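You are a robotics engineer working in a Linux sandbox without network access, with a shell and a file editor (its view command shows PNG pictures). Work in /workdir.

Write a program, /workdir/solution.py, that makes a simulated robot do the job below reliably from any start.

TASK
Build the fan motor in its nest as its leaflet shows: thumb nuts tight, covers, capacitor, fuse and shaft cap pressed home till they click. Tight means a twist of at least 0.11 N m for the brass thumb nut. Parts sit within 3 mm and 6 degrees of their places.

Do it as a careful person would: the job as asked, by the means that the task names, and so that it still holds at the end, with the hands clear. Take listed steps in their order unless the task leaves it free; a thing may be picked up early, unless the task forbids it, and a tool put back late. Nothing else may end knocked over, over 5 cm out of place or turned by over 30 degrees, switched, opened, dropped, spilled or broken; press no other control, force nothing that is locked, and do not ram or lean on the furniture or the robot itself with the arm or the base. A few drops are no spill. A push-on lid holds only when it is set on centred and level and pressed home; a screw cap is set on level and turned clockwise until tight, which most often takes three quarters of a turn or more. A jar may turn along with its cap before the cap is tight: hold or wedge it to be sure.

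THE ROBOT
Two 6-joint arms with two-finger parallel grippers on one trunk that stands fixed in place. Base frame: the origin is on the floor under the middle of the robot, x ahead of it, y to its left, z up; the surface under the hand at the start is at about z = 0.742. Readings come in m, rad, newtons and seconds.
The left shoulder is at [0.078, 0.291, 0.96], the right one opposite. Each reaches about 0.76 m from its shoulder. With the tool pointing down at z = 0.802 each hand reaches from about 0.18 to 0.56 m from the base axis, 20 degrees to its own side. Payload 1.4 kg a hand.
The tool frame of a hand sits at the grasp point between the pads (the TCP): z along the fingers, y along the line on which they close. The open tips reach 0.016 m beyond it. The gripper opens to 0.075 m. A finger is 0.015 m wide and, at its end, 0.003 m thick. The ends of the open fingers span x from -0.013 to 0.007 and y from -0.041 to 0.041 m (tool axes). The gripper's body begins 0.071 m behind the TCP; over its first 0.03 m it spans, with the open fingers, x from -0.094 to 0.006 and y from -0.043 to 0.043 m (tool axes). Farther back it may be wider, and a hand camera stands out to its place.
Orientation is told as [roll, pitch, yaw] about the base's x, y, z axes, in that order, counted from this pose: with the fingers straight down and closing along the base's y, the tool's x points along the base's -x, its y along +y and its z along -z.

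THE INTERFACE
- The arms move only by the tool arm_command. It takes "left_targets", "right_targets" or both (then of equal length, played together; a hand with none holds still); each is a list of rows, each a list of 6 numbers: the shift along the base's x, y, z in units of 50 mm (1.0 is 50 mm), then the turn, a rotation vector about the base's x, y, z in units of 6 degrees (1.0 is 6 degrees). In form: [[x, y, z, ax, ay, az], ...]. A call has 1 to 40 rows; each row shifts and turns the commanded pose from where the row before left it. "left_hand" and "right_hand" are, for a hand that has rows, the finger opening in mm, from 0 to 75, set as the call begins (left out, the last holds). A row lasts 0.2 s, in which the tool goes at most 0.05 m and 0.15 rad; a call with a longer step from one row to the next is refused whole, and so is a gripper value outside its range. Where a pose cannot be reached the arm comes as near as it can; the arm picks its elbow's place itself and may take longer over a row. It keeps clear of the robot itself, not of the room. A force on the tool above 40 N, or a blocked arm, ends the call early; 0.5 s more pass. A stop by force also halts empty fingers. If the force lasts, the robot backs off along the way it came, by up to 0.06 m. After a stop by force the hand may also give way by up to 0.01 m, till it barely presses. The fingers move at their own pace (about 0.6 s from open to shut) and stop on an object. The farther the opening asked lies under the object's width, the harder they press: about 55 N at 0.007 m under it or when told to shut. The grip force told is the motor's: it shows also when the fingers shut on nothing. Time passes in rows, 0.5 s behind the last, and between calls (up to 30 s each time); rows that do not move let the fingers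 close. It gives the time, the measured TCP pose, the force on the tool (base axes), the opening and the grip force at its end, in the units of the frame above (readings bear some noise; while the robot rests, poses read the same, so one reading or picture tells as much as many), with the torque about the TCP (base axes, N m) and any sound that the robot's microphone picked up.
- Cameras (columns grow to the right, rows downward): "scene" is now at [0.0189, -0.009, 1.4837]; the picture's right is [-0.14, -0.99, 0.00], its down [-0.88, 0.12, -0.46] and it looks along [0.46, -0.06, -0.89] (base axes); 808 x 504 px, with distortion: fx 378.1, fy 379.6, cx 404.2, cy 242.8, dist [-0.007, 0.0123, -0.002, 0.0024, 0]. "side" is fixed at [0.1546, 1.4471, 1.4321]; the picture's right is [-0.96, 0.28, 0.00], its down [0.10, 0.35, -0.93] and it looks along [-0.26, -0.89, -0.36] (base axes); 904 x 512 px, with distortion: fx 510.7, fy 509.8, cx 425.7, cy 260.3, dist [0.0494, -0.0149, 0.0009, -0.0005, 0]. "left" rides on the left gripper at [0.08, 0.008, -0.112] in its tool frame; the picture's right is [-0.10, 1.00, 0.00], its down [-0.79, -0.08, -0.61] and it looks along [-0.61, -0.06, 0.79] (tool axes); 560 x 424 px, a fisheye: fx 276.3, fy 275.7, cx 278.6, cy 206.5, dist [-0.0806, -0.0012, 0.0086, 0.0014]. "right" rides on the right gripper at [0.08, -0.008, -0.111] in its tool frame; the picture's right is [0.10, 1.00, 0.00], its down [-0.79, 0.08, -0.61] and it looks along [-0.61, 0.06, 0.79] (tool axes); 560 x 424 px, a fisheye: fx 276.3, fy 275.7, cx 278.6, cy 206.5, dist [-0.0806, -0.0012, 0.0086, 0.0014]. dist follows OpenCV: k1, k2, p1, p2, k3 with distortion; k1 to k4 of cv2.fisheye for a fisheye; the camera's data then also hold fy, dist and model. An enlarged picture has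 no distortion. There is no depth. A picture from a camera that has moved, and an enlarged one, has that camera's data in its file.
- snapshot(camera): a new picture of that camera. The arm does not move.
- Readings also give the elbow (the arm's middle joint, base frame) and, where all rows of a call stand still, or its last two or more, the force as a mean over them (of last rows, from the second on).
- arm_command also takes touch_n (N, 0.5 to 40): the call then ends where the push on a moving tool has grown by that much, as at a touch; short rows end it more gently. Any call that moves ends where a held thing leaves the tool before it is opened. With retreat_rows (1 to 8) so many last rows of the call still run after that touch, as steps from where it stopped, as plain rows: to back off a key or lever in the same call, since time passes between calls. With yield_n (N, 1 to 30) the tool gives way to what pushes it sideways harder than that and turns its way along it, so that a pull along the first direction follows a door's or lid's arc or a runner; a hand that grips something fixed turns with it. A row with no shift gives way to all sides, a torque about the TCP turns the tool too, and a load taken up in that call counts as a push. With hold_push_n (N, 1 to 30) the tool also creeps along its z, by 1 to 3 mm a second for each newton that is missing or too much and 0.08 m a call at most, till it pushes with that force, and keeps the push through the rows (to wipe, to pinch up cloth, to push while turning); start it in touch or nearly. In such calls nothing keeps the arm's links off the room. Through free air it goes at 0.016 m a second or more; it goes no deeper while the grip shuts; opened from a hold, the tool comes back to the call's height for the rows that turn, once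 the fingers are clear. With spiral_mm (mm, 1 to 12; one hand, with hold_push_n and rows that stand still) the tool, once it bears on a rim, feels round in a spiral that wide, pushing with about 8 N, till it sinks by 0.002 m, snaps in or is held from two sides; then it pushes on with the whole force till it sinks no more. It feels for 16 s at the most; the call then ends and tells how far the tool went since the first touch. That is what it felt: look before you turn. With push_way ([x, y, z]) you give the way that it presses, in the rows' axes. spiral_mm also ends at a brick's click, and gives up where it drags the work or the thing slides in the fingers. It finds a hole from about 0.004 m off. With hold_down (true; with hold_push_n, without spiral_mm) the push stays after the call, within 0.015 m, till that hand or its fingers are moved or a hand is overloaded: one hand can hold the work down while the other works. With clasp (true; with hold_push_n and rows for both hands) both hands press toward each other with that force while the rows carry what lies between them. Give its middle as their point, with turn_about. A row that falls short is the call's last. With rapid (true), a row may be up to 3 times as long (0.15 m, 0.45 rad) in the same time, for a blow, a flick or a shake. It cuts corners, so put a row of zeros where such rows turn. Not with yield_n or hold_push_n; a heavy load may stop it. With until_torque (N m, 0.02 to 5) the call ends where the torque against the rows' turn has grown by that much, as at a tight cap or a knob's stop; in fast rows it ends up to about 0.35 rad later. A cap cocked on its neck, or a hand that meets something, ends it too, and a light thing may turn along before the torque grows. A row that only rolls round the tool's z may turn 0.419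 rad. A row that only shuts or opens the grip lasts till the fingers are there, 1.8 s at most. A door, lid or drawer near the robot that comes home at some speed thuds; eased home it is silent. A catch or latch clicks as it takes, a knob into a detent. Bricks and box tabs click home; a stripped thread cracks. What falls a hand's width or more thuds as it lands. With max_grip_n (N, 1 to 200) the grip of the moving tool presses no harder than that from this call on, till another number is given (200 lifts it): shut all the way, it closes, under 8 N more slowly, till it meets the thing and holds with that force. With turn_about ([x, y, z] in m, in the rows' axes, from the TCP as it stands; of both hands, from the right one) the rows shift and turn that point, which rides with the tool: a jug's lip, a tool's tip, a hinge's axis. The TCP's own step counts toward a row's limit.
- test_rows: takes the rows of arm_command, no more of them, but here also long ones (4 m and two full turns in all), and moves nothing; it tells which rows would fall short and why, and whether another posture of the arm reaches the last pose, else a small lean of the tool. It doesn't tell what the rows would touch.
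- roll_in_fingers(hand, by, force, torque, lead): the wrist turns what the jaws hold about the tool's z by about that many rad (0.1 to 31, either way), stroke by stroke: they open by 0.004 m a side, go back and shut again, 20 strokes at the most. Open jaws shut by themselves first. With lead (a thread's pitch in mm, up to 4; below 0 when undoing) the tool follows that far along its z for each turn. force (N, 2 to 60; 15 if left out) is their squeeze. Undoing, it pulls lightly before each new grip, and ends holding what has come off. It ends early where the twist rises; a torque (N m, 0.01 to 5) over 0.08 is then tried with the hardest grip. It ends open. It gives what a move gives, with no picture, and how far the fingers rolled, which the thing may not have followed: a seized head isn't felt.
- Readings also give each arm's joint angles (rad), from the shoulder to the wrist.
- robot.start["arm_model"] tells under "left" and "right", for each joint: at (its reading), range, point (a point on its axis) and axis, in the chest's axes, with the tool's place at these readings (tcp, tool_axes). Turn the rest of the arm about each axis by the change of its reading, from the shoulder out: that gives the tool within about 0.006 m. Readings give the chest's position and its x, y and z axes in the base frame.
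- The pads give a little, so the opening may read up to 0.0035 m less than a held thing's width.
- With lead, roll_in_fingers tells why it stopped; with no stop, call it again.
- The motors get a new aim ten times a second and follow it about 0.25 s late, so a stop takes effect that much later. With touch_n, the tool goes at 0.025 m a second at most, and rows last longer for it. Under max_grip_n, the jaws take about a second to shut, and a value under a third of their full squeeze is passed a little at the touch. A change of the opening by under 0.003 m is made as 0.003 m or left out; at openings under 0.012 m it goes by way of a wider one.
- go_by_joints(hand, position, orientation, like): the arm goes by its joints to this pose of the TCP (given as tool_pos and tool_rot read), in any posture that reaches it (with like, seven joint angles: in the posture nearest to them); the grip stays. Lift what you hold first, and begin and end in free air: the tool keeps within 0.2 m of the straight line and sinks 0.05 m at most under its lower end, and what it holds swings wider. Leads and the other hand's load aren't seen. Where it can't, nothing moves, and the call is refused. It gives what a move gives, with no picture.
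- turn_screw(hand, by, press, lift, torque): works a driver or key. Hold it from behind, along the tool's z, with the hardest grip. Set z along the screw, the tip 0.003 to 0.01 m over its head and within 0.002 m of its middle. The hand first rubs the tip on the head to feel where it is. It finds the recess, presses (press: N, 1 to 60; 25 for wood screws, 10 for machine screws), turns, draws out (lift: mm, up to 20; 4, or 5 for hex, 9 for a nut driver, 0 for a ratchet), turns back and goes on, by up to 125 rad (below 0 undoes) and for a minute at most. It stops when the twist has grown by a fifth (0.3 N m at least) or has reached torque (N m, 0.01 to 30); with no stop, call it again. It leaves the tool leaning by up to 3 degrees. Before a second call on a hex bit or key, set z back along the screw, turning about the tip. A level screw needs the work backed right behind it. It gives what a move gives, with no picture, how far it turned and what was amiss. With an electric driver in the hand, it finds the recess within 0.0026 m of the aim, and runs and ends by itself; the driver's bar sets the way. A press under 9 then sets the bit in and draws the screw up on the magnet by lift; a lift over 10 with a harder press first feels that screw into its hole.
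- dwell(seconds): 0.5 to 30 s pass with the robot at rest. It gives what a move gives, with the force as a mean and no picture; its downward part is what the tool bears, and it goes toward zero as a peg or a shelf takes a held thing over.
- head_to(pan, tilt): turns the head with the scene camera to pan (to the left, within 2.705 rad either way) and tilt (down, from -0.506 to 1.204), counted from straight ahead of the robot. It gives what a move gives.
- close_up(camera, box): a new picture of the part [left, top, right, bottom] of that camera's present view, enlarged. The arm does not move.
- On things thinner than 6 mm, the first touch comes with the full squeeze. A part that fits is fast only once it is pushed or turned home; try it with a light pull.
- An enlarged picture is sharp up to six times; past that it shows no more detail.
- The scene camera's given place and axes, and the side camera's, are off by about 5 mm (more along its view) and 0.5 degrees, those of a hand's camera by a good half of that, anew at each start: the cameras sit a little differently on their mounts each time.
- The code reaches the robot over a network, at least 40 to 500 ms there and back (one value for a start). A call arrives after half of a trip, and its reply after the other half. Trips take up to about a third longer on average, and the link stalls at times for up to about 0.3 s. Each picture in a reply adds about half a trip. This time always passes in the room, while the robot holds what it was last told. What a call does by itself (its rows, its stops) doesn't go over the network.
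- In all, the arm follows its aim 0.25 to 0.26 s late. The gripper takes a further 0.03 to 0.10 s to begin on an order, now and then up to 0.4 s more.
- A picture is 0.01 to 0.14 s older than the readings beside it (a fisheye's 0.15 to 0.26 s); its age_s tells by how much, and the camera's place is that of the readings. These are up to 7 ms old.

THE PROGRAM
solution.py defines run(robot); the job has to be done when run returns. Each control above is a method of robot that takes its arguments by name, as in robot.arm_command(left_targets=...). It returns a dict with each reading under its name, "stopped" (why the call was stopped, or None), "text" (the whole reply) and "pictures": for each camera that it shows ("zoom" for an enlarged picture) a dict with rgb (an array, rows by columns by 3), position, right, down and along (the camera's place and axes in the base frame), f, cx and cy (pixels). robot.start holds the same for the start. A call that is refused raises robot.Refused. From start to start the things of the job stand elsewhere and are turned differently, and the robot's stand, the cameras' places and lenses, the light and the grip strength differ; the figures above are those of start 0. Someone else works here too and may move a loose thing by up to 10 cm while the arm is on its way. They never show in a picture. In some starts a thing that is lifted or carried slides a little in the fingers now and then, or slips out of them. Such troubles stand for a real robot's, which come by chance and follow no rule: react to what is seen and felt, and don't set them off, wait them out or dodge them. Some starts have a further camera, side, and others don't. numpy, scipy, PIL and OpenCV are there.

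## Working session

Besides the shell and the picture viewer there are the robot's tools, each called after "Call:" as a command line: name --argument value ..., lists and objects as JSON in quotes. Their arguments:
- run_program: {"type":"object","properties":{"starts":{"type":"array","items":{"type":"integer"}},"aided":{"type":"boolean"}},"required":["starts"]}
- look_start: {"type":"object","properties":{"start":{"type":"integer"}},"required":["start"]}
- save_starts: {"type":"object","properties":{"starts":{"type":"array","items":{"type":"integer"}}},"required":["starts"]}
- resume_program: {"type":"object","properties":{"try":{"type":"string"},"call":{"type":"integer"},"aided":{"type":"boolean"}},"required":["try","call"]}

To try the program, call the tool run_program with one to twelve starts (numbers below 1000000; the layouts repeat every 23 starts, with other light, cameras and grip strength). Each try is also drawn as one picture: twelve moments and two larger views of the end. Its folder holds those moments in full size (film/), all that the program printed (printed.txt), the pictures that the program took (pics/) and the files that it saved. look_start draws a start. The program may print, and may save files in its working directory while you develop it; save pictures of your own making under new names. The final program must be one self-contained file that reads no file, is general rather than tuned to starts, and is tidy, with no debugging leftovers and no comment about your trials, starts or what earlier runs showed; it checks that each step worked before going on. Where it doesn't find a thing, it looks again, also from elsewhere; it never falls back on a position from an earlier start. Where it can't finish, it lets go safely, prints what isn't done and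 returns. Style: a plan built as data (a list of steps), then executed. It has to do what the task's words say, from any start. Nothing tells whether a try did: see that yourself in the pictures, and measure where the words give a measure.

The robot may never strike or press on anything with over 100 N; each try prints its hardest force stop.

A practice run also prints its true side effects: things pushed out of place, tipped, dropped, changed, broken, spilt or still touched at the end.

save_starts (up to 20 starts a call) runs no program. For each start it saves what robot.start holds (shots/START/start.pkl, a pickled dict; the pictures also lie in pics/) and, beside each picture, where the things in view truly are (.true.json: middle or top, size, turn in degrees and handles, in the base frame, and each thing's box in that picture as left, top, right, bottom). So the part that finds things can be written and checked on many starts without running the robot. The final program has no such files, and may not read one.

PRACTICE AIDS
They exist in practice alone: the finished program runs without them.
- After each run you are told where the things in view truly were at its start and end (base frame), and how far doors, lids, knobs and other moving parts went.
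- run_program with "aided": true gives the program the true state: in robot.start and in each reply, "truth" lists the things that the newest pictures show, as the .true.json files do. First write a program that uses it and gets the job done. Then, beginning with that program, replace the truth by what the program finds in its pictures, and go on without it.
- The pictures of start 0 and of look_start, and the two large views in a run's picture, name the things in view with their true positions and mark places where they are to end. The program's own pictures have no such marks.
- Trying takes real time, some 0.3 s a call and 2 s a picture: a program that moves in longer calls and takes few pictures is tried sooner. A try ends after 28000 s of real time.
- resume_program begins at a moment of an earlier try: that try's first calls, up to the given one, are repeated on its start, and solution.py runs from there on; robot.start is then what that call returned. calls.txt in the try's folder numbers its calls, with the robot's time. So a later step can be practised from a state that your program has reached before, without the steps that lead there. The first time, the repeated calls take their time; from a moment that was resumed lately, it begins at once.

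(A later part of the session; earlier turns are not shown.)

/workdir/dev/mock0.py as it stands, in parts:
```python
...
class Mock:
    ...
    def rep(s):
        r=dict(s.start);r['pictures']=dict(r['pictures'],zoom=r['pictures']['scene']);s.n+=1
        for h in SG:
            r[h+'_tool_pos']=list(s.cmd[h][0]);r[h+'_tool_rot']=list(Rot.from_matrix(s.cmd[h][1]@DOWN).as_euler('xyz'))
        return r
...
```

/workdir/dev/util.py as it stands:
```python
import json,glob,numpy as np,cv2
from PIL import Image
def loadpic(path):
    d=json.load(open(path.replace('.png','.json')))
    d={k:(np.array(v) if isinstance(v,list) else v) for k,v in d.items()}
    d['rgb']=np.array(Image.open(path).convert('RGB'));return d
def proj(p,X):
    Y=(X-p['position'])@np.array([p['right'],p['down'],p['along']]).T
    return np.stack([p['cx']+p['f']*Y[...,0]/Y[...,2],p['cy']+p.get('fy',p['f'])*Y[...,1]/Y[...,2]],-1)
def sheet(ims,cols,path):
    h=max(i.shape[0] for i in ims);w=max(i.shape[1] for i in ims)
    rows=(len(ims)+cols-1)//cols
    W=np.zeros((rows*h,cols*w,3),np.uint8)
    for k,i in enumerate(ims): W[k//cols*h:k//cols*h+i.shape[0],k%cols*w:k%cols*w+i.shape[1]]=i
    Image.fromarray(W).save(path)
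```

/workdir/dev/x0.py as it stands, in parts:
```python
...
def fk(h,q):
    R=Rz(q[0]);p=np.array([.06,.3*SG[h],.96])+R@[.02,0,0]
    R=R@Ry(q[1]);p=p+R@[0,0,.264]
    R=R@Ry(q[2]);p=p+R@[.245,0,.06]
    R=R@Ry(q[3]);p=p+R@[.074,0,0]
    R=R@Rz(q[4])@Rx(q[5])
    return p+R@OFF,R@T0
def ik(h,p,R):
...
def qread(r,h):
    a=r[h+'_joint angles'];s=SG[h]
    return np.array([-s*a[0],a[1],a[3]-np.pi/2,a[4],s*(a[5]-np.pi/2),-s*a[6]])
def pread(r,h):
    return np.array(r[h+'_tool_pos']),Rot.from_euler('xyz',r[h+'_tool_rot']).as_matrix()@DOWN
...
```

```bash
cd /workdir; cat >> dev/x0.py <<'E'
def jac(h,q):
    p,R=fk(h,q);J=np.zeros((6,6))
    for j in range(6):
        q2=q.copy();q2[j]+=1e-6;p2,R2=fk(h,q2);J[:3,j]=(p2-p)/1e-6;J[3:,j]=Rot.from_matrix(R2@R.T).as_rotvec()/1e-6
    return J
E
cat > dev/a3.py <<'E'
import sys;sys.path.insert(0,'/workdir/dev')
from x0 import *
from util import *
D=pickle.load(open('runs/008_start0/data.pkl','rb'))
n=0
for l in D['log']:
    h=l['h'];qc=ik(h,*l['cmd']);q=qread(l['r'],h);t=l['tag']
    if isinstance(t,tuple) and t[0]=='p':
        n+=1
        if n%2:continue
        W=np.r_[l['r']['right_ft_force'],l['r']['right_torque']]
        print(t[1:],(pread(l['r'],h)[0]*1000).round(1),W[:3],((q-qc)*1000).round(),(jac(h,q).T@W).round(2),l['r']['stopped'])
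ims=[]
for p in D['pics']:
    if p['tag'][2]==4 and p['tag'][0]!='y' or p['tag'][0]=='y':
        im=(255*(p['rgb']/255.)**.6).astype(np.uint8);t,R=pread(p['r'],'right')
        a=0 if p['tag'][0]=='y' else 1
        if p['tag'][0]!='xy':
          for i in range(-10,11,2):
            for k in range(-20,3,2):
                X=np.zeros(3);X[a]=i*.01;X[2]=k*.01;u=proj(p,t+R@X);cv2.circle(im,tuple(int(x) for x in u.round()),2 if (i and k) else 3,(255,0,0) if (i and k) else (0,0,255),-1)
        ims.append(im)
sheet(ims,2,'pics/a.png')
E
python3 dev/a3.py
```

```text
(0.05, 0.765) [366.5 -21.7 784.3] [-0.3  0.3  7.2] [  3. -40. -19.  16.   1.   5.] [ 0.17 -3.13 -1.75 -0.14 -0.08  0.01] None
(0.05, 0.755) [367.3 -20.2 782.5] [-2.2 -0.2 10.8] [  7. -56. -25.  33.  -2.   5.] [ 0.56 -4.46 -2.07  0.14 -0.07  0.02] None
(0.05, 0.745) [367.7 -17.  779.9] [-3.9 -0.1 14.4] [ 12. -71. -32.  47.  -6.  17.] [ 0.94 -5.94 -2.63  0.24  0.03  0.2 ] None
(0.05, 0.735) [367.6 -16.2 779.4] [-6.2 -1.9 17.7] [ 12. -90. -38.  73.  -6.  26.] [ 0.97 -7.09 -2.61  0.66  0.02  0.27] None
(0.05, 0.725) [368.1 -15.2 778.6] [-6.9 -2.6 23. ] [  14. -113.  -36.   89.  -11.   35.] [ 0.89 -9.2  -3.52  0.8  -0.18  0.31] None
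(0.05, 0.715) [368.  -14.8 777.8] [-8.1 -1.3 25.1] [  15. -132.  -43.  117.  -13.   43.] [  1.54 -10.04  -3.95   0.86  -0.1    0.46] None
(0.72, 0.765) [520.3 101.2 769.7] [-0.8 -0.6  0.6] [  1. -12.   5.  -2.  -2.  -2.] [ 0.   -0.19  0.08  0.11 -0.01  0.04] None
(0.72, 0.755) [520.7 101.3 767.6] [-1.3 -0.6  3.7] [  3. -27.   2.  18.  -4.  -2.] [ 0.2  -1.34 -0.31  0.4  -0.01  0.01] None
(0.72, 0.745) [520.6 100.9 765.8] [0.5 0.8 7.4] [  3. -40. -12.  52.  -5.   0.] [ 0.12 -3.22 -1.59  0.21 -0.04 -0.01] None
(0.72, 0.735) [521.2 100.2 764.9] [-1.5 -0.9 11.7] [  1. -57. -16.  77. -10.   0.] [ 0.1  -4.89 -1.92  0.59 -0.12 -0.05] None
(0.72, 0.725) [521.1  99.8 762.2] [-2.  -1.6 14.7] [  3. -66. -36. 120. -16.   0.] [-0.03 -5.91 -2.12  1.02 -0.19 -0.09] None
(0.72, 0.715) [521.3  99.8 762.2] [-3.5 -2.8 16.5] [  3. -92. -26. 134. -16.   0.] [-0.12 -6.31 -1.87  1.48 -0.28  0.01] None
(0.72, 0.705) [521.5  99.8 761.1] [-4.5 -3.2 20.9] [   3. -114.  -22.  153.  -17.    0.] [ 0.12 -8.12 -2.52  1.75 -0.24 -0.04] None
(0.72, 0.695) [521.2  99.7 757.9] [-6.  -4.5 25.1] [   5. -121.  -48.  204.  -21.    0.] [  0.17 -10.26  -3.41   1.7   -0.22  -0.07] None
```

View /workdir/pics/a.png

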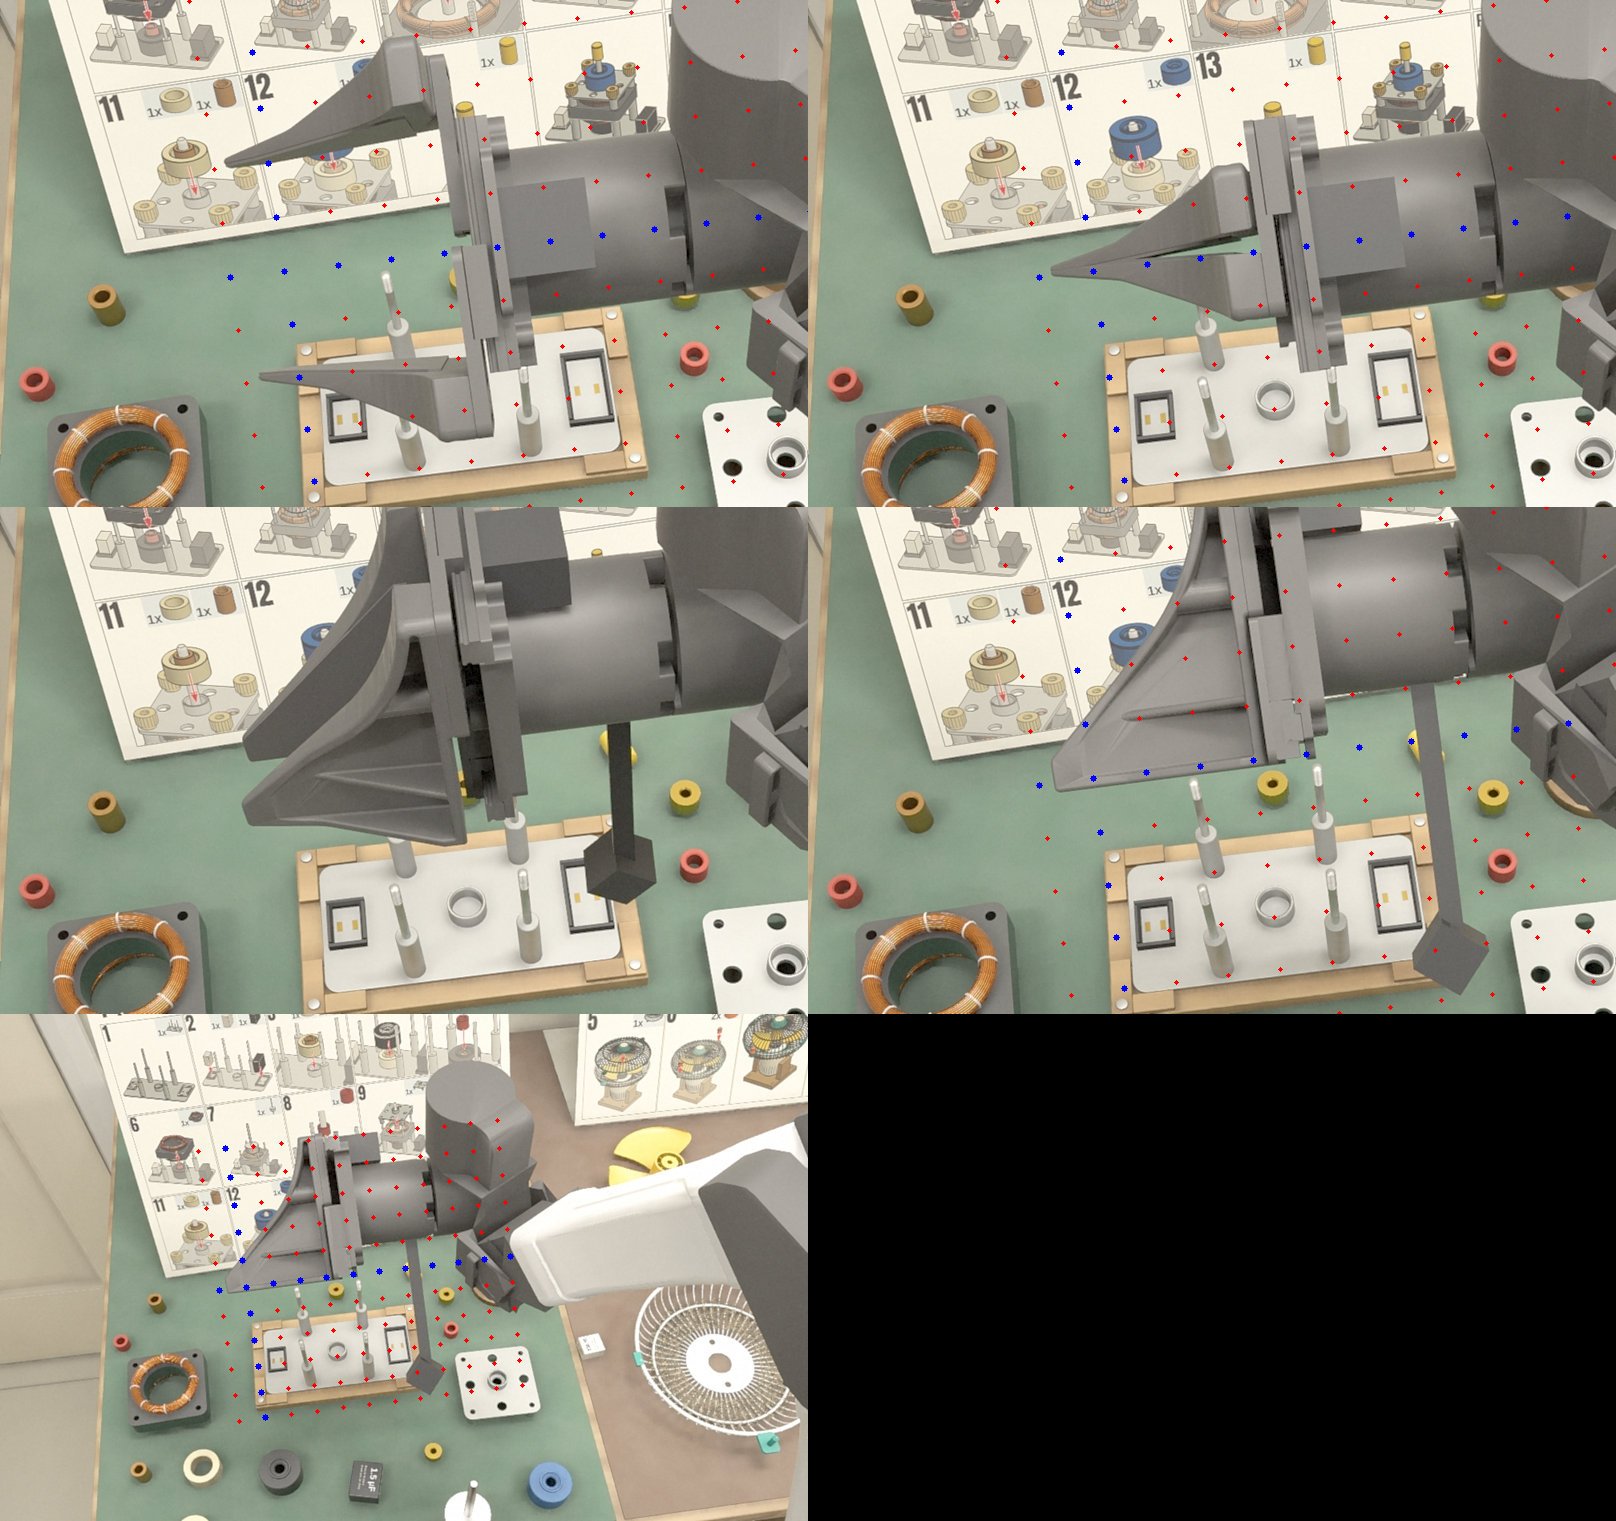

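```bash
cd /workdir
mkdir -p src; cat > src/00_head.py <<'E'
"""Builds the fan motor in its nest, step by step as the leaflet shows.

Every thing is a small set of solids whose edges are fitted to enlarged pictures. The head camera
maps the table, the hand cameras guide each grasp and each fit, and every fit also corrects a model
of the arm's own errors. Parts are set by position, pressed by force, and checked by eye.
"""
import itertools
from dataclasses import dataclass

import cv2
import numpy as np
from scipy.spatial import ConvexHull
from scipy.spatial.transform import Rotation

MM = 1e-3
DEG = np.pi / 180
UP = np.array([0.0, 0.0, 1.0])
TABLE_Z = 0.742


class Trouble(Exception):
    """A step did not work out."""


# ---------------------------------------------------------------- poses

def unit(v):
    return v / np.maximum(np.linalg.norm(v, axis=-1, keepdims=True), 1e-12)


def pose(place=(0, 0, 0), turn=None):
    out = np.eye(4)
    out[:3, 3] = place
    if turn is not None:
        out[:3, :3] = turn
    return out


def spin(axis, angle):
    """Rotation matrices about a coordinate axis; the angle may be an array."""
    c, s = np.cos(angle), np.sin(angle)
    i, j = (axis + 1) % 3, (axis + 2) % 3
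    out = np.zeros(np.shape(angle) + (3, 3))
    out[..., axis, axis] = 1
    out[..., i, i], out[..., i, j], out[..., j, i], out[..., j, j] = c, -s, s, c
    return out


def turn_of(vector):
    return cv2.Rodrigues(np.asarray(vector, float))[0]


def vector_of(turn):
    return Rotation.from_matrix(turn[..., :3, :3]).as_rotvec()


def inverse(T):
    return np.linalg.inv(T)


def carry(T, points):
    return points @ T[:3, :3].T + T[:3, 3]


def motion(twist, about):
    """The rigid motion that turns by twist[3:] about a point and shifts it by twist[:3]."""
    turn = turn_of(twist[3:])
    return pose(about - turn @ about + twist[:3], turn)


def twist_of(T, about):
    return np.r_[carry(T, about) - about, vector_of(T)]


def moved(T, shift):
    return pose(shift) @ T


def angle_between(a, b):
    return np.arccos(np.clip(unit(a) @ unit(b), -1, 1))


def turn_onto(a, b):
    """The least rotation that takes direction a to direction b."""
    return turn_of(unit(np.cross(a, b)) * angle_between(a, b))


def heading(direction):
    return np.arctan2(direction[1], direction[0])


def wrap(angle, period=2 * np.pi):
    return (angle + period / 2) % period - period / 2


def spread(shift, turn):
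    """A diagonal covariance of a twist from its deviations in mm and degrees."""
    return np.diag(np.r_[np.broadcast_to(shift, 3) * MM, np.broadcast_to(turn, 3) * DEG] ** 2)

E
cat > src/10_solids.py <<'E'

# ---------------------------------------------------------------- solids

class Hull:
    """A convex solid round some points (mm). It hides edges and takes up room."""

    def __init__(self, points):
        self.corners = np.asarray(points, float) * MM
        self.planes = np.unique(ConvexHull(self.corners).equations.round(7), axis=0)
        self.bore = None
        self.bound()

    def bound(self):
        self.middle = (self.corners.min(0) + self.corners.max(0)) / 2
        self.radius = np.linalg.norm(self.corners - self.middle, axis=1).max()

    @staticmethod
    def span(planes, eye, rays):
        """Where each ray from the eye enters and leaves the planes, as fractions of the ray."""
        rate = rays @ planes[:, :3].T
        rate[np.abs(rate) < 1e-12] = 1e-12
        cut = -(planes[:, :3] @ eye + planes[:, 3]) / rate
        return np.where(rate < 0, cut, -9).max(1), np.where(rate > 0, cut, 9).min(1)

    def hides(self, eye, points, slack):
        rays = points - eye
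        length = np.linalg.norm(rays, axis=1)
        hidden = np.zeros(len(points), bool)
        near = np.linalg.norm(np.cross(rays, self.middle - eye), axis=1) < self.radius * length
        if near.any():
            enter, leave = self.span(self.planes, eye, rays[near])
            enter, leave = np.maximum(enter, 0), np.minimum(leave, 1)
            inside = np.maximum(leave - enter, 0)
            if self.bore is not None:
                a, b = self.span(self.bore, eye, rays[near])
                inside -= np.maximum(np.minimum(b, leave) - np.maximum(a, enter), 0)
            hidden[near] = inside * length[near] > slack
        return hidden

    def distance(self, points):
        """A lower bound of the signed distance of points from the solid."""
        out = (points @ self.planes[:, :3].T + self.planes[:, 3]).max(-1)
        if self.bore is not None:
            out = np.maximum(out, -(points @ self.bore[:, :3].T + self.bore[:, 3]).max(-1))
        return out

    def edges(self, eye, step):
        return np.zeros((0, 3)), np.zeros((0, 3))


class Prism(Hull):
    """An upright prism (mm) on a rounded rectangle, or on a circle, with an optional bore.

    `shows` names its usable edges: t(op), b(ottom), s(ides), and T, B for the bore's rims.
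    `fillet` rounds the outer rims and `mouth` widens the bore's rims.
    """

    def __init__(self, half, z, corner=None, bore=0.0, at=(0, 0), fillet=0.0, mouth=0.0, shows="tbsTB"):
        self.half = np.broadcast_to(half, 2) * MM
        self.corner = self.half[0] if corner is None else corner * MM
        self.z, self.at = np.array(z) * MM, np.array(at) * MM
        self.hole, self.fillet, self.mouth, self.shows = bore * MM, fillet * MM, mouth * MM, shows
        count = 24 if self.corner > 2 * MM else 8
        normal = spin(2, np.arange(count) * 2 * np.pi / count)[:, :, 0]
        offset = normal[:, :2] @ self.at
        reach = np.abs(normal[:, :2]) @ (self.half - self.corner) + self.corner
        self.planes = np.r_[np.c_[normal, -offset - reach], [[0, 0, 1, -self.z[1]], [0, 0, -1, self.z[0]]]]
        self.bore = np.c_[normal, -offset - self.hole] if bore else None
        ring = self.outline(self.half, self.corner, 4 * MM)[0]
        self.corners = np.r_[ring + UP * self.z[0], ring + UP * self.z[1]]
        self.bound()

    def outline(self, half, corner, step):
        """Points round the outline, about `step` apart, and their outward normals."""
        points, normals = [], []
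        centres = (half - corner) * np.array([[1, 1], [-1, 1], [-1, -1], [1, -1]])
        arcs = max(1, round(corner * np.pi / 2 / step))
        for k in range(4):
            normal = spin(2, (k + (np.arange(arcs) + 0.5) / arcs) * np.pi / 2)[:, :2, 0]
            points.append(centres[k] + corner * normal)
            normals.append(normal)
            side = centres[(k + 1) % 4] - centres[k]
            count = round(np.linalg.norm(side) / step)
            normal = np.tile(spin(2, (k + 1) * np.pi / 2)[:2, 0], (count, 1))
            points.append(centres[k] + corner * normal + np.outer(np.arange(count) + 0.5, side) / max(count, 1))
            normals.append(normal)
        points, normals = np.vstack(points) + self.at, np.vstack(normals)
        return np.c_[points, np.zeros(len(points))], np.c_[normals, np.zeros(len(points))]

    def edges(self, eye, step):
        """Points and tangents of the edges that face the eye."""
        points, tangents = [np.zeros((0, 3))], [np.zeros((0, 3))]
        for letter, z, cap in (("t", self.z[1], 1), ("b", self.z[0], -1)):
            for name, half, corner, side, fillet in (
                    (letter, self.half, self.corner, 1, self.fillet),
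                    (letter.upper(), np.full(2, self.hole), self.hole, -1, -self.mouth)):
                if name not in self.shows or corner <= 0:
                    continue
                ring, normal = self.outline(half - fillet, max(corner - fillet, 0), step)
                ring = ring + UP * (z - cap * max(fillet, 0))
                tangent, sight = np.cross(UP, normal), unit(eye - ring)
                cap_seen, side_seen = cap * sight[:, 2] > 0, side * (sight * normal).sum(1) > 0
                if fillet > 0:
                    slope = unit(normal + cap * UP)
                    across = unit(np.cross(tangent, sight))
                    across *= np.sign((across * slope).sum(1))[:, None]
                    ring = ring + fillet * np.where((cap_seen & side_seen)[:, None], slope, across)
                keep = cap_seen | side_seen if side > 0 else cap_seen
                points.append(ring[keep])
                tangents.append(tangent[keep])
        if "s" in self.shows:
            low, high = self.z + [self.fillet, -self.fillet]
            count = max(1, int((high - low) / step))
            heights = low + (np.arange(count) + 0.5) / count * (high - low)
            for signs in itertools.product((1, -1), repeat=2):
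                centre = self.at + (self.half - self.corner) * signs
                away = eye[:2] - centre
                opening = np.arccos(min(1, self.corner / np.linalg.norm(away)))
                for angle in heading(away) + np.array([opening, -opening]):
                    normal = np.array([np.cos(angle), np.sin(angle)])
                    if (normal * signs >= 0).all():
                        points.append(np.c_[np.tile(centre + self.corner * normal, (count, 1)), heights])
                        tangents.append(np.tile(UP, (count, 1)))
        return np.vstack(points), np.vstack(tangents)


class Wire(Hull):
    """A line of edge (mm) with no body."""

    def __init__(self, points):
        self.corners = np.asarray(points, float) * MM
        self.bound()

    def hides(self, eye, points, slack):
        return np.zeros(len(points), bool)

    def distance(self, points):
        return np.ones(points.shape[:-1])

    def edges(self, eye, step):
        points, tangents = [], []
        for a, b in zip(self.corners, self.corners[1:]):
            count = max(1, round(np.linalg.norm(b - a) / step))
            points.append(a + np.outer(np.arange(count) + 0.5, b - a) / count)
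            tangents.append(np.tile(unit(b - a), (count, 1)))
        return np.vstack(points), np.vstack(tangents)

E
cat > src/30_vision.py <<'E'

# ---------------------------------------------------------------- fitting solids to a picture

class View:
    """An enlarged picture and the pose of its camera. Bodies are pairs of solids and a pose."""

    TONES = np.array([[0.33, 0.34, 0.33], [0.9, -0.9, 0.0], [0.35, 0.35, -0.7]], np.float32)

    def __init__(self, picture, camera):
        self.rgb, self.f = picture["rgb"], picture["f"]
        self.centre = np.array([picture["cx"], picture["cy"]])
        self.size = np.array(self.rgb.shape[1::-1])
        self.camera = camera
        self.tones = cv2.GaussianBlur(self.rgb.astype(np.float32), (0, 0), 1.0) @ self.TONES.T
        self.responses = {}

    @property
    def eye(self):
        return self.camera[:3, 3]

    def depth(self, points):
        return (points - self.eye) @ self.camera[:3, 2]

    def project(self, points):
        local = (points - self.eye) @ self.camera[:3, :3]
        return self.centre + self.f * local[..., :2] / np.maximum(local[..., 2:], 1e-3)

    def holds(self, pixels, margin=0):
        return ((pixels > margin) & (pixels < self.size - 1 - margin)).all(-1)

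    def onto_level(self, pixels, z):
        rays = np.concatenate([(pixels - self.centre) / self.f, np.ones_like(pixels[..., :1])], -1)
        rays = rays @ self.camera[:3, :3].T
        return self.eye + rays * (z - self.eye[2]) / rays[..., 2:]

    @staticmethod
    def sample(image, pixels):
        grid = pixels.astype(np.float32).reshape(len(pixels), -1, 2)
        out = cv2.remap(image, grid, None, cv2.INTER_LINEAR, borderMode=cv2.BORDER_REPLICATE)
        return out.reshape(pixels.shape[:-1] + image.shape[2:])

    def visible(self, points, bodies, slack=0.9 * MM):
        seen = self.holds(self.project(points), 4)
        for solids, T in bodies:
            back = inverse(T)
            eye, local = carry(back, self.eye), carry(back, points)
            for solid in solids:
                seen[seen] = ~solid.hides(eye, local[seen], slack)
        return seen

    def edges(self, bodies, others=(), gap=7):
        """Points and tangents of the visible edges of the bodies, some `gap` pixels apart."""
        points, tangents = [np.zeros((0, 3))], [np.zeros((0, 3))]
        for solids, T in bodies:
            eye = carry(inverse(T), self.eye)
            for solid in solids:
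                step = gap * max(np.linalg.norm(solid.middle - eye), 0.05) / self.f
                p, t = solid.edges(eye, step)
                points.append(carry(T, p))
                tangents.append(t @ T[:3, :3].T)
        points, tangents = np.vstack(points), np.vstack(tangents)
        seen = self.visible(points, [*bodies, *others])
        return points[seen], tangents[seen]

    def normals(self, points, tangents):
        pixels = self.project(points)
        along = unit(self.project(points + 1e-4 * tangents) - pixels)
        return pixels, along @ np.array([[0, 1], [-1, 0]])

    def crossings(self, pixels, normals, reach):
        """Offsets and weights of the picture's edges along each normal."""
        steps = np.arange(-reach - 2, reach + 3)
        along = normals @ np.array([[0, -1], [1, 0]])
        grid = (pixels[:, None, None] + steps[None, :, None, None] * normals[:, None, None]
                + np.array([-2.5, 0, 2.5])[None, None, :, None] * along[:, None, None])
        strip = self.sample(self.tones, grid)
        profile = strip.mean(2)
        slope = np.linalg.norm(profile[:, 2:] - profile[:, :-2], axis=-1) / 2
        sideways = np.linalg.norm(strip[:, 2:-2, 2] - strip[:, 2:-2, 0], axis=-1) / 5
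        left, mid, right = slope[:, :-2], slope[:, 1:-1], slope[:, 2:]
        peak = (mid > left) & (mid >= right)
        offsets = steps[2:-2] + np.where(peak, (right - left) / np.maximum(2 * (2 * mid - left - right), 1e-6), 0)
        weights = peak * mid ** 2 / (mid ** 2 + 3.0 ** 2 + (3 * sideways) ** 2) * (mid / (mid + 6)) ** 0.5
        return offsets, weights

    def response(self, shrink):
        """Edge strength in eight directions on a picture shrunk by a whole factor."""
        if shrink not in self.responses:
            w, h = self.size // shrink
            small = cv2.resize(self.tones[:h * shrink, :w * shrink], (w, h), interpolation=cv2.INTER_AREA)
            dx, dy = (cv2.Sobel(small, cv2.CV_32F, k, 1 - k) / 8 for k in (1, 0))
            xx, xy, yy = (dx * dx).sum(-1), (dx * dy).sum(-1), (dy * dy).sum(-1)
            c, s = np.cos(np.arange(8) * np.pi / 8), np.sin(np.arange(8) * np.pi / 8)
            maps = [(a * a * xx + 2 * a * b * xy + b * b * yy) / (xx + yy + 16) for a, b in zip(c, s)]
            maps = [(m ** 3).astype(np.float32) for m in maps]
            self.responses[shrink] = [m - 0.7 * cv2.blur(m, (9, 9)) for m in maps]
        return self.responses[shrink]

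    def shifts(self, points, tangents, reach, count):
        """The best few shifts, in pixels, that lay the edges on the picture's."""
        shrink = int(np.clip(round(reach / 14), 2, 5))
        r = int(reach / shrink) + 1
        pixels, normals = self.normals(points, tangents)
        maps = [np.pad(m, r + 1) for m in self.response(shrink)]
        bins = np.round(heading(normals.T) / (np.pi / 8)).astype(int) % 8
        score = np.zeros((2 * r + 1, 2 * r + 1), np.float32)
        for (u, v), b in zip(((pixels + 0.5) / shrink).astype(int) + 1, bins):
            score += maps[b][v:v + 2 * r + 1, u:u + 2 * r + 1]
        rows, cols = np.nonzero(score == cv2.dilate(score, np.ones((5, 5))))
        order = np.argsort(-score[rows, cols])[:count]
        order = order[score[rows, cols][order] >= min(0.6 * score.max(), score.max())]
        return (np.c_[cols[order], rows[order]] - r) * shrink

    def settle(self, bodies, others, about, prior, twist, widths):
        """Draws the bodies' edges onto the picture's, from a twist, with ever narrower windows."""
        information = np.linalg.inv(prior)
        for width in widths:
            start = motion(twist, about)
            points, tangents = self.edges([(s, start @ T) for s, T in bodies], others)
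            if len(points) < 8:
                return Fit(np.eye(4), about, np.zeros((6, 6)), 0.0, 0)
            pixels, normals = self.normals(points, tangents)
            offsets, weights = self.crossings(pixels, normals, int(3 * width) + 2)
            local = (points - self.eye) @ self.camera[:3, :3]
            pull = np.c_[normals, -(normals * local[:, :2]).sum(1) / local[:, 2]] * self.f / local[:, 2:]
            pull = pull @ self.camera[:3, :3].T
            rates = np.c_[pull, np.cross(points - about - twist[:3], pull)]
            step = np.zeros(6)
            for _ in range(5):
                match = weights * np.exp(-0.5 * ((offsets - (rates @ step)[:, None]) / width) ** 2)
                total = match.sum(1)
                trust = total / (total + 0.15) * min(1, 60 / len(points)) ** 0.5 / max(width, 1) ** 2
                aim = (match * offsets).sum(1) / np.maximum(total, 1e-9)
                gain = rates.T @ (rates * trust[:, None])
                step = np.linalg.solve(gain + information, rates.T @ (trust * aim) - information @ twist)
            twist = twist_of(motion(step, about + twist[:3]) @ start, about)
        return Fit(motion(twist, about), about, gain, float(np.minimum(total / 0.5, 1).mean()), len(points))

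    def fit(self, bodies, others, about, prior, search=0.0):
        """The rigid motion, with covariance `prior` about a point, that fits the bodies to the picture."""
        starts = [np.zeros(6)]
        if search:
            points, tangents = self.edges(bodies, others, 9)
            if len(points) >= 8:
                scale = np.median(self.depth(points)) / self.f
                across = self.camera[:3, :2] - np.outer(self.camera[:3, 2], unit(about - self.eye) @ self.camera[:3, :2]) * 0
                blend = prior[:3, :3] @ across @ np.linalg.inv(across.T @ prior[:3, :3] @ across)
                starts = [np.r_[blend @ shift * scale, 0, 0, 0]
                          for shift in self.shifts(points, tangents, search / scale, 3)]
        fits = [self.settle(bodies, others, about, prior, start, (5, 3, 1.8, 1.1)) for start in starts]
        return max(fits, key=lambda fit: fit.support * fit.count ** 0.3)


@dataclass
class Fit:
    motion: np.ndarray
    about: np.ndarray
    gain: np.ndarray
    support: float
    count: int

E
cat > dev/build.py <<'E'
import glob,sys
src=''.join(open(f).read() for f in sorted(glob.glob('/workdir/src/*.py')))
open('/workdir/dev/core.py','w').write(src.rstrip()+'\n')
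E
cat > dev/m1.py <<'E'
import sys;sys.path.insert(0,'/workdir/dev')
from util import *
from core import *
np.set_printoptions(precision=4,suppress=True)
def cam(p): 
    R=np.array([p['right'],p['down'],p['along']]).T;u,s,v=np.linalg.svd(R);return pose(p['position'],u@v)
p=loadpic('runs/003_start1/pics/008_zoom.png');V=View(p,cam(p))
A=lambda u,z:V.onto_level(np.array(u,float),z)
def height(b,t,z0):
    P=A(b,z0);zs=np.arange(z0,z0+.15,.0001);Q=np.tile(P,(len(zs),1));Q[:,2]=zs
    return zs[np.linalg.norm(V.project(Q)-t,axis=1).argmin()]-.742
zb=height((241,502),(241,484),.742);print('block top',zb)
z0=.742+.014
B=[(266,243),(411,166),(505,279),(356,361)];S=[(255,178),(405,101),(501,214),(348,298)];Tp=[(239,88),(397,7),(498,124),(337,210)]
C=A(B,z0);o=C.mean(0);ex=unit(C[1]-C[0]+C[2]-C[3]);ey=np.cross(UP,ex);F=lambda u,z:((A(u,z)-o)@np.array([ex,ey]).T*1000).round(1).tolist()
print(o,heading(ex),F(B,z0),[(height(b,s,z0),height(b,t,z0)) for b,s,t in zip(B,S,Tp)])
print('board',F([(96,287),(516,60),(676,243),(241,484)],.742+zb),'screws',F([(115,281),(511,73),(650,232),(244,460)],.742+zb))
print('plate',F([(200,375),(400,365),(570,165),(300,210)],z0))
print('boss',height((385,258),(383,244),z0),F([(354,244),(412,244),(359,244),(407,244)],z0+.008))
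print('fuse',height((224,385),(223,378),z0),F([(181,324),(232,296),(273,349),(223,378)],z0+.004),'cap',F([(474,146),(530,118),(596,193),(542,223)],z0+.004))
print('blocks',F([(178,239),(189,256),(143,340),(166,327),(305,418),(319,436)],.742+zb))
E
python3 dev/build.py; python3 dev/m1.py
```

```text
block top 0.011699999999998711
[ 0.4892 -0.2898  0.756 ] -1.5777207231400523 [[-31.7, 31.6], [31.7, 31.7], [31.9, -31.7], [-31.9, -31.6]] [(np.float64(0.05269999999999575), np.float64(0.10209999999999031)), (np.float64(0.05199999999999583), np.float64(0.10249999999999027)), (np.float64(0.053199999999995695), np.float64(0.10299999999999021)), (np.float64(0.05299999999999572), np.float64(0.10279999999999023))]
board [[-92.4, 51.1], [94.2, 54.3], [93.9, -52.5], [-91.1, -51.3]] screws [[-85.4, 49.6], [89.0, 50.0], [89.0, -42.9], [-85.3, -43.4]]
plate [[-80.8, -5.3], [-19.8, -41.9], [81.3, -1.7], [-13.5, 37.6]]
boss 0.022699999999999054 [[-7.8, 7.5], [9.6, -4.4], [-6.3, 6.5], [8.1, -3.4]]
fuse 0.018499999999999517 [[-76.4, 15.0], [-55.1, 15.3], [-54.7, -13.0], [-75.6, -13.6]] cap [[54.8, 23.6], [79.7, 22.9], [80.0, -20.6], [55.7, -20.8]]
blocks [[-56.9, 53.2], [-57.4, 44.1], [-89.7, 20.9], [-80.0, 21.2], [-58.8, -40.6], [-58.6, -49.8]]
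```

```bash
cd /workdir; cat > dev/calib.py <<'E'
import sys;sys.path.insert(0,'/workdir/dev')
from util import *
from core import *
import pickle
from scipy.spatial import cKDTree
np.set_printoptions(precision=4,suppress=True,linewidth=170)
def cam(p): 
    R=np.array([p['right'],p['down'],p['along']]).T;u,s,v=np.linalg.svd(R);return pose(p['position'],u@v)
def draw(V,bodies,others=(),k=1,gap=7,col=(255,0,255),im=None):
    if im is None: im=cv2.resize((255*(V.rgb/255.)**.7).astype(np.uint8),None,fx=k,fy=k,interpolation=cv2.INTER_CUBIC)
    P,T=V.edges(bodies,others,gap)
    for u in (V.project(P)+.5)*k-.5: cv2.circle(im,tuple(int(round(x*16)) for x in u),16 if k>1 else 10,col,-1,cv2.LINE_AA,4)
    return im
def crop(V,im,bodies,k,pad=12,size=None):
    P,_=V.edges(bodies);u=V.project(P);a=np.maximum(u.min(0)-pad,0)*k;b=(u.max(0)+pad)*k
    c=im[int(a[1]):int(b[1]),int(a[0]):int(b[0])]
    if size: s=size/max(c.shape[:2]);c=cv2.resize(c,None,fx=s,fy=s,interpolation=cv2.INTER_AREA if s<1 else cv2.INTER_CUBIC)
    return c
def calibrate(model,par,free,items,iters=(2.5,1.8,1.3,1,1,1),sig=1.0):
    """items: [View,T,others,prior]"""
    par=dict(par);par0=dict(par)
    for width in iters:
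        n=len(free);H=np.eye(n)/sig**2;g=np.array([(par0[k]-par[k]) for k in free])/sig**2;sup=[]
        S=model(par);SP=[model({**par,k:par[k]+.01}) for k in free]
        for it in items:
            V,T,oth,prior=it;ab=T[:3,3]
            f=V.settle([(S,T)],oth,ab,prior,np.zeros(6),(width,width));T=it[1]=f.motion@T;sup.append(f.support)
            P,Tn=V.edges([(S,T)],oth,5)
            if len(P)<10:continue
            u,nr=V.normals(P,Tn);off,w=V.crossings(u,nr,int(3*width)+2)
            m=w*np.exp(-.5*(off/width)**2);tot=m.sum(1);tr=tot/(tot+.15);aim=(m*off).sum(1)/np.maximum(tot,1e-9)
            J=[]
            for S2 in SP:
                eye=carry(inverse(T),V.eye)
                Q=np.vstack([carry(T,s2.edges(eye,5*max(np.linalg.norm(s.middle-eye),.05)/V.f)[0]) for s,s2 in zip(S,S2)])
                d,i=cKDTree(Q).query(P);J.append(np.where(d<5e-5,((V.project(Q[i])-u)*nr).sum(1)/.01,0))
            for j in range(6):
                e=np.zeros(6);e[j]=1e-6;J.append(((V.project(carry(motion(e,ab),P))-u)*nr).sum(1)/1e-6)
            J=np.array(J).T;A=J.T@(J*tr[:,None]);b=J.T@(tr*aim);A[n:,n:]+=np.linalg.inv(prior)*10
            X=np.linalg.solve(A[n:,n:],np.c_[A[n:,:n],b[n:]])
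            H+=A[:n,:n]-A[:n,n:]@X[:,:n];g+=b[:n]-A[:n,n:]@X[:,n]
        d=np.linalg.solve(H,g)
        for k,x in zip(free,d):par[k]+=x*1.2
    sd=np.sqrt(np.diag(np.linalg.inv(H)))
    print(' '.join(f'{k}={par[k]:.2f}({s:.2f})' for k,s in zip(free,sd)));print('support',np.round(sup,2))
    return par
FING=[(4.5,0,16),(-5,0,16),(4.5,2,16),(-5,2,16),(-19,0,0),(-19,7,0),(4.5,7,0),(4.5,0,-65),(4.5,29,-65),(4.5,27,-48),(-66,0,-42),(-66,26,-42),(-90,0,-65),(-90,29,-65)]
def gripper(op,fat=0):
    return [Hull([(x+np.sign(x)*fat,s*(y+op/2+(fat if y else -fat)),z+(fat if z>0 else 0)) for x,y,z in FING]) for s in(1,-1)]+[Hull([(x,y,z) for x in(-94,8) for y in(-50,50) for z in(-64,-90)])]
def tool(p,h):
    r=p['r'];return pose(r[h+'_tool_pos'],Rotation.from_euler('xyz',r[h+'_tool_rot']).as_matrix()@np.diag([-1.,1,-1]))
E
cat > dev/m2.py <<'E'
from calib import *
def nest(p):
    g=type('o',(),p);S=[Prism((g.bx,g.by),(0,g.bz),.3,shows='tbs'),Prism((g.px,g.py),(g.bz,g.pz),g.pr,shows='t'),
       Prism(g.br,(g.pz,g.boz),bore=g.bi,shows='tbsT',mouth=g.bm)]
    for sx in(1,-1):
        for sy in(1,-1):
            at=(sx*g.s,sy*g.s)
            S+=[Prism(g.r1,(g.pz,g.z1),at=at,shows='tbs'),Prism(g.r2,(g.z1,g.z2),at=at,shows='ts',fillet=g.f2)]
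            S+=[Prism(((g.bx-g.k1)/2,(g.by-g.ky)/2),(g.bz,g.kz),.3,at=(sx*(g.bx+g.k1)/2,sy*(g.by+g.ky)/2),shows='t'),Prism(((g.bx-g.kx)/2,(g.by-g.k2)/2),(g.bz,g.kz),.3,at=(sx*(g.bx+g.kx)/2,sy*(g.by+g.k2)/2),shows='t')]
            S+=[Prism(g.sr,(g.kz,g.sz),at=(sx*g.sx,sy*g.sy),shows='t')]
    for x,hx,hy in((g.cx,g.chx,g.chy),(-g.fx,g.fhx,g.fhy)):
        for s in(1,-1):
            S+=[Prism((g.w/2,hy+g.w),(g.pz,g.wz),.1,at=(x+s*(hx+g.w/2),0),shows='tb'),Prism((hx+g.w,g.w/2),(g.pz,g.wz),.1,at=(x,s*(hy+g.w/2)),shows='tb')]
    return S
par=dict(bx=93,by=53,bz=9,px=81,py=41,pz=12,pr=8,br=10.3,boz=20,bi=8.7,bm=.01,s=32,r1=6,z1=51,r2=3,z2=101,f2=2,k1=58,ky=43,kz=12.5,kx=83,k2=21,sr=3,sz=13.5,sx=87,sy=47,cx=67,chx=9.6,chy=19.6,fx=66,fhx=7.6,fhy=11.6,w=3,wz=18)
if __name__=='__main__':
  S=nest(par);items=[]
  p=loadpic('runs/003_start1/pics/008_zoom.png');V=View(p,cam(p));T=pose((.490,-.290,.742),spin(2,-np.pi/2))
  f=V.fit([(S,T)],[],T[:3,3],spread(5,1),.01);items.append([V,f.motion@T,[],spread(5,1)])
  for run in('007','005'):
    for p in pickle.load(open(f'runs/{run}_start0/data.pkl','rb'))['pics']:
        if p['tag']=='nest' and 'dist' not in p:
            V=View(p,cam(p));T=pose((.44,.017,.742),spin(2,-np.pi/2));oth=[(gripper(75,3),tool(p,'right'))]
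            best=None
            for rx in(-.05,0,.05):
              for ry in(-.05,0,.05):
                for rz in(-.05,0,.05):
                  T1=motion(np.array([0,0,0,rx,ry,rz]),tool(p,'right')[:3,3])@T
                  f=V.fit([(S,T1)],oth,T[:3,3],spread(10,3),.025)
                  if best is None or f.support>best[0]:best=(f.support,f.motion@T1)
            print(best[0],twist_of(best[1]@inverse(T),tool(p,'right')[:3,3]));items.append([V,best[1],oth,spread(10,3)])
  par=calibrate(nest,par,[k for k in par if k not in('s','bm')],items,iters=(4,3,2.5,2,1.5,1.2,1,1),sig=2)
  pickle.dump((par,[i[1] for i in items]),open('dev/nest.pkl','wb'));S=nest(par)
  sheet([crop(V,draw(V,[(S,T)],o,2),[(S,T)],2,size=800) for V,T,o,_ in [items[i] for i in(0,1,2,4)]],2,'pics/a.png')
E
cd /workdir; time python3 dev/m2.py
```

```text
0.6376080625059124 [ 0.0009  0.0017 -0.0029 -0.0097  0.0073  0.0247]
0.6865347868100259 [ 0.0001  0.0018 -0.0027  0.0199  0.0051  0.0304]
0.6117468251723881 [ 0.0008  0.0045 -0.0044  0.0032 -0.0022  0.023 ]
0.6051577896031334 [ 0.0023  0.0028 -0.0015 -0.0118 -0.0035  0.021 ]
0.6158758000781881 [ 0.0015  0.0022 -0.0035 -0.0049 -0.0111  0.0216]
0.6270479311180819 [ 0.0033 -0.0007 -0.0032 -0.0098  0.0047  0.0204]
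0.6716877743412916 [ 0.0006  0.0032 -0.0041  0.0089 -0.0146  0.0248]
bx=93.99(0.04) by=53.43(0.03) bz=9.36(0.07) px=81.13(0.05) py=40.58(0.03) pz=12.68(0.07) pr=8.23(0.19) br=9.76(0.05) boz=20.96(0.09) bi=9.22(0.06) r1=5.94(0.02) z1=50.06(0.09) r2=2.26(0.02) z2=99.67(0.17) f2=1.97(0.34) k1=60.18(0.07) ky=40.57(0.05) kz=12.39(0.07) kx=82.39(0.05) k2=19.59(0.07) sr=2.81(0.04) sz=15.02(0.12) sx=87.52(0.07) sy=46.96(0.07) cx=67.14(0.04) chx=10.81(0.03) chy=20.81(0.04) fx=67.14(0.05) fhx=8.80(0.04) fhy=12.96(0.05) w=1.57(0.03) wz=18.35(0.07)
support [0.79 0.7  0.75 0.69 0.75 0.66 0.68 0.69]
real	0m50.634s
user	0m57.233s
sys	0m0.148s
```

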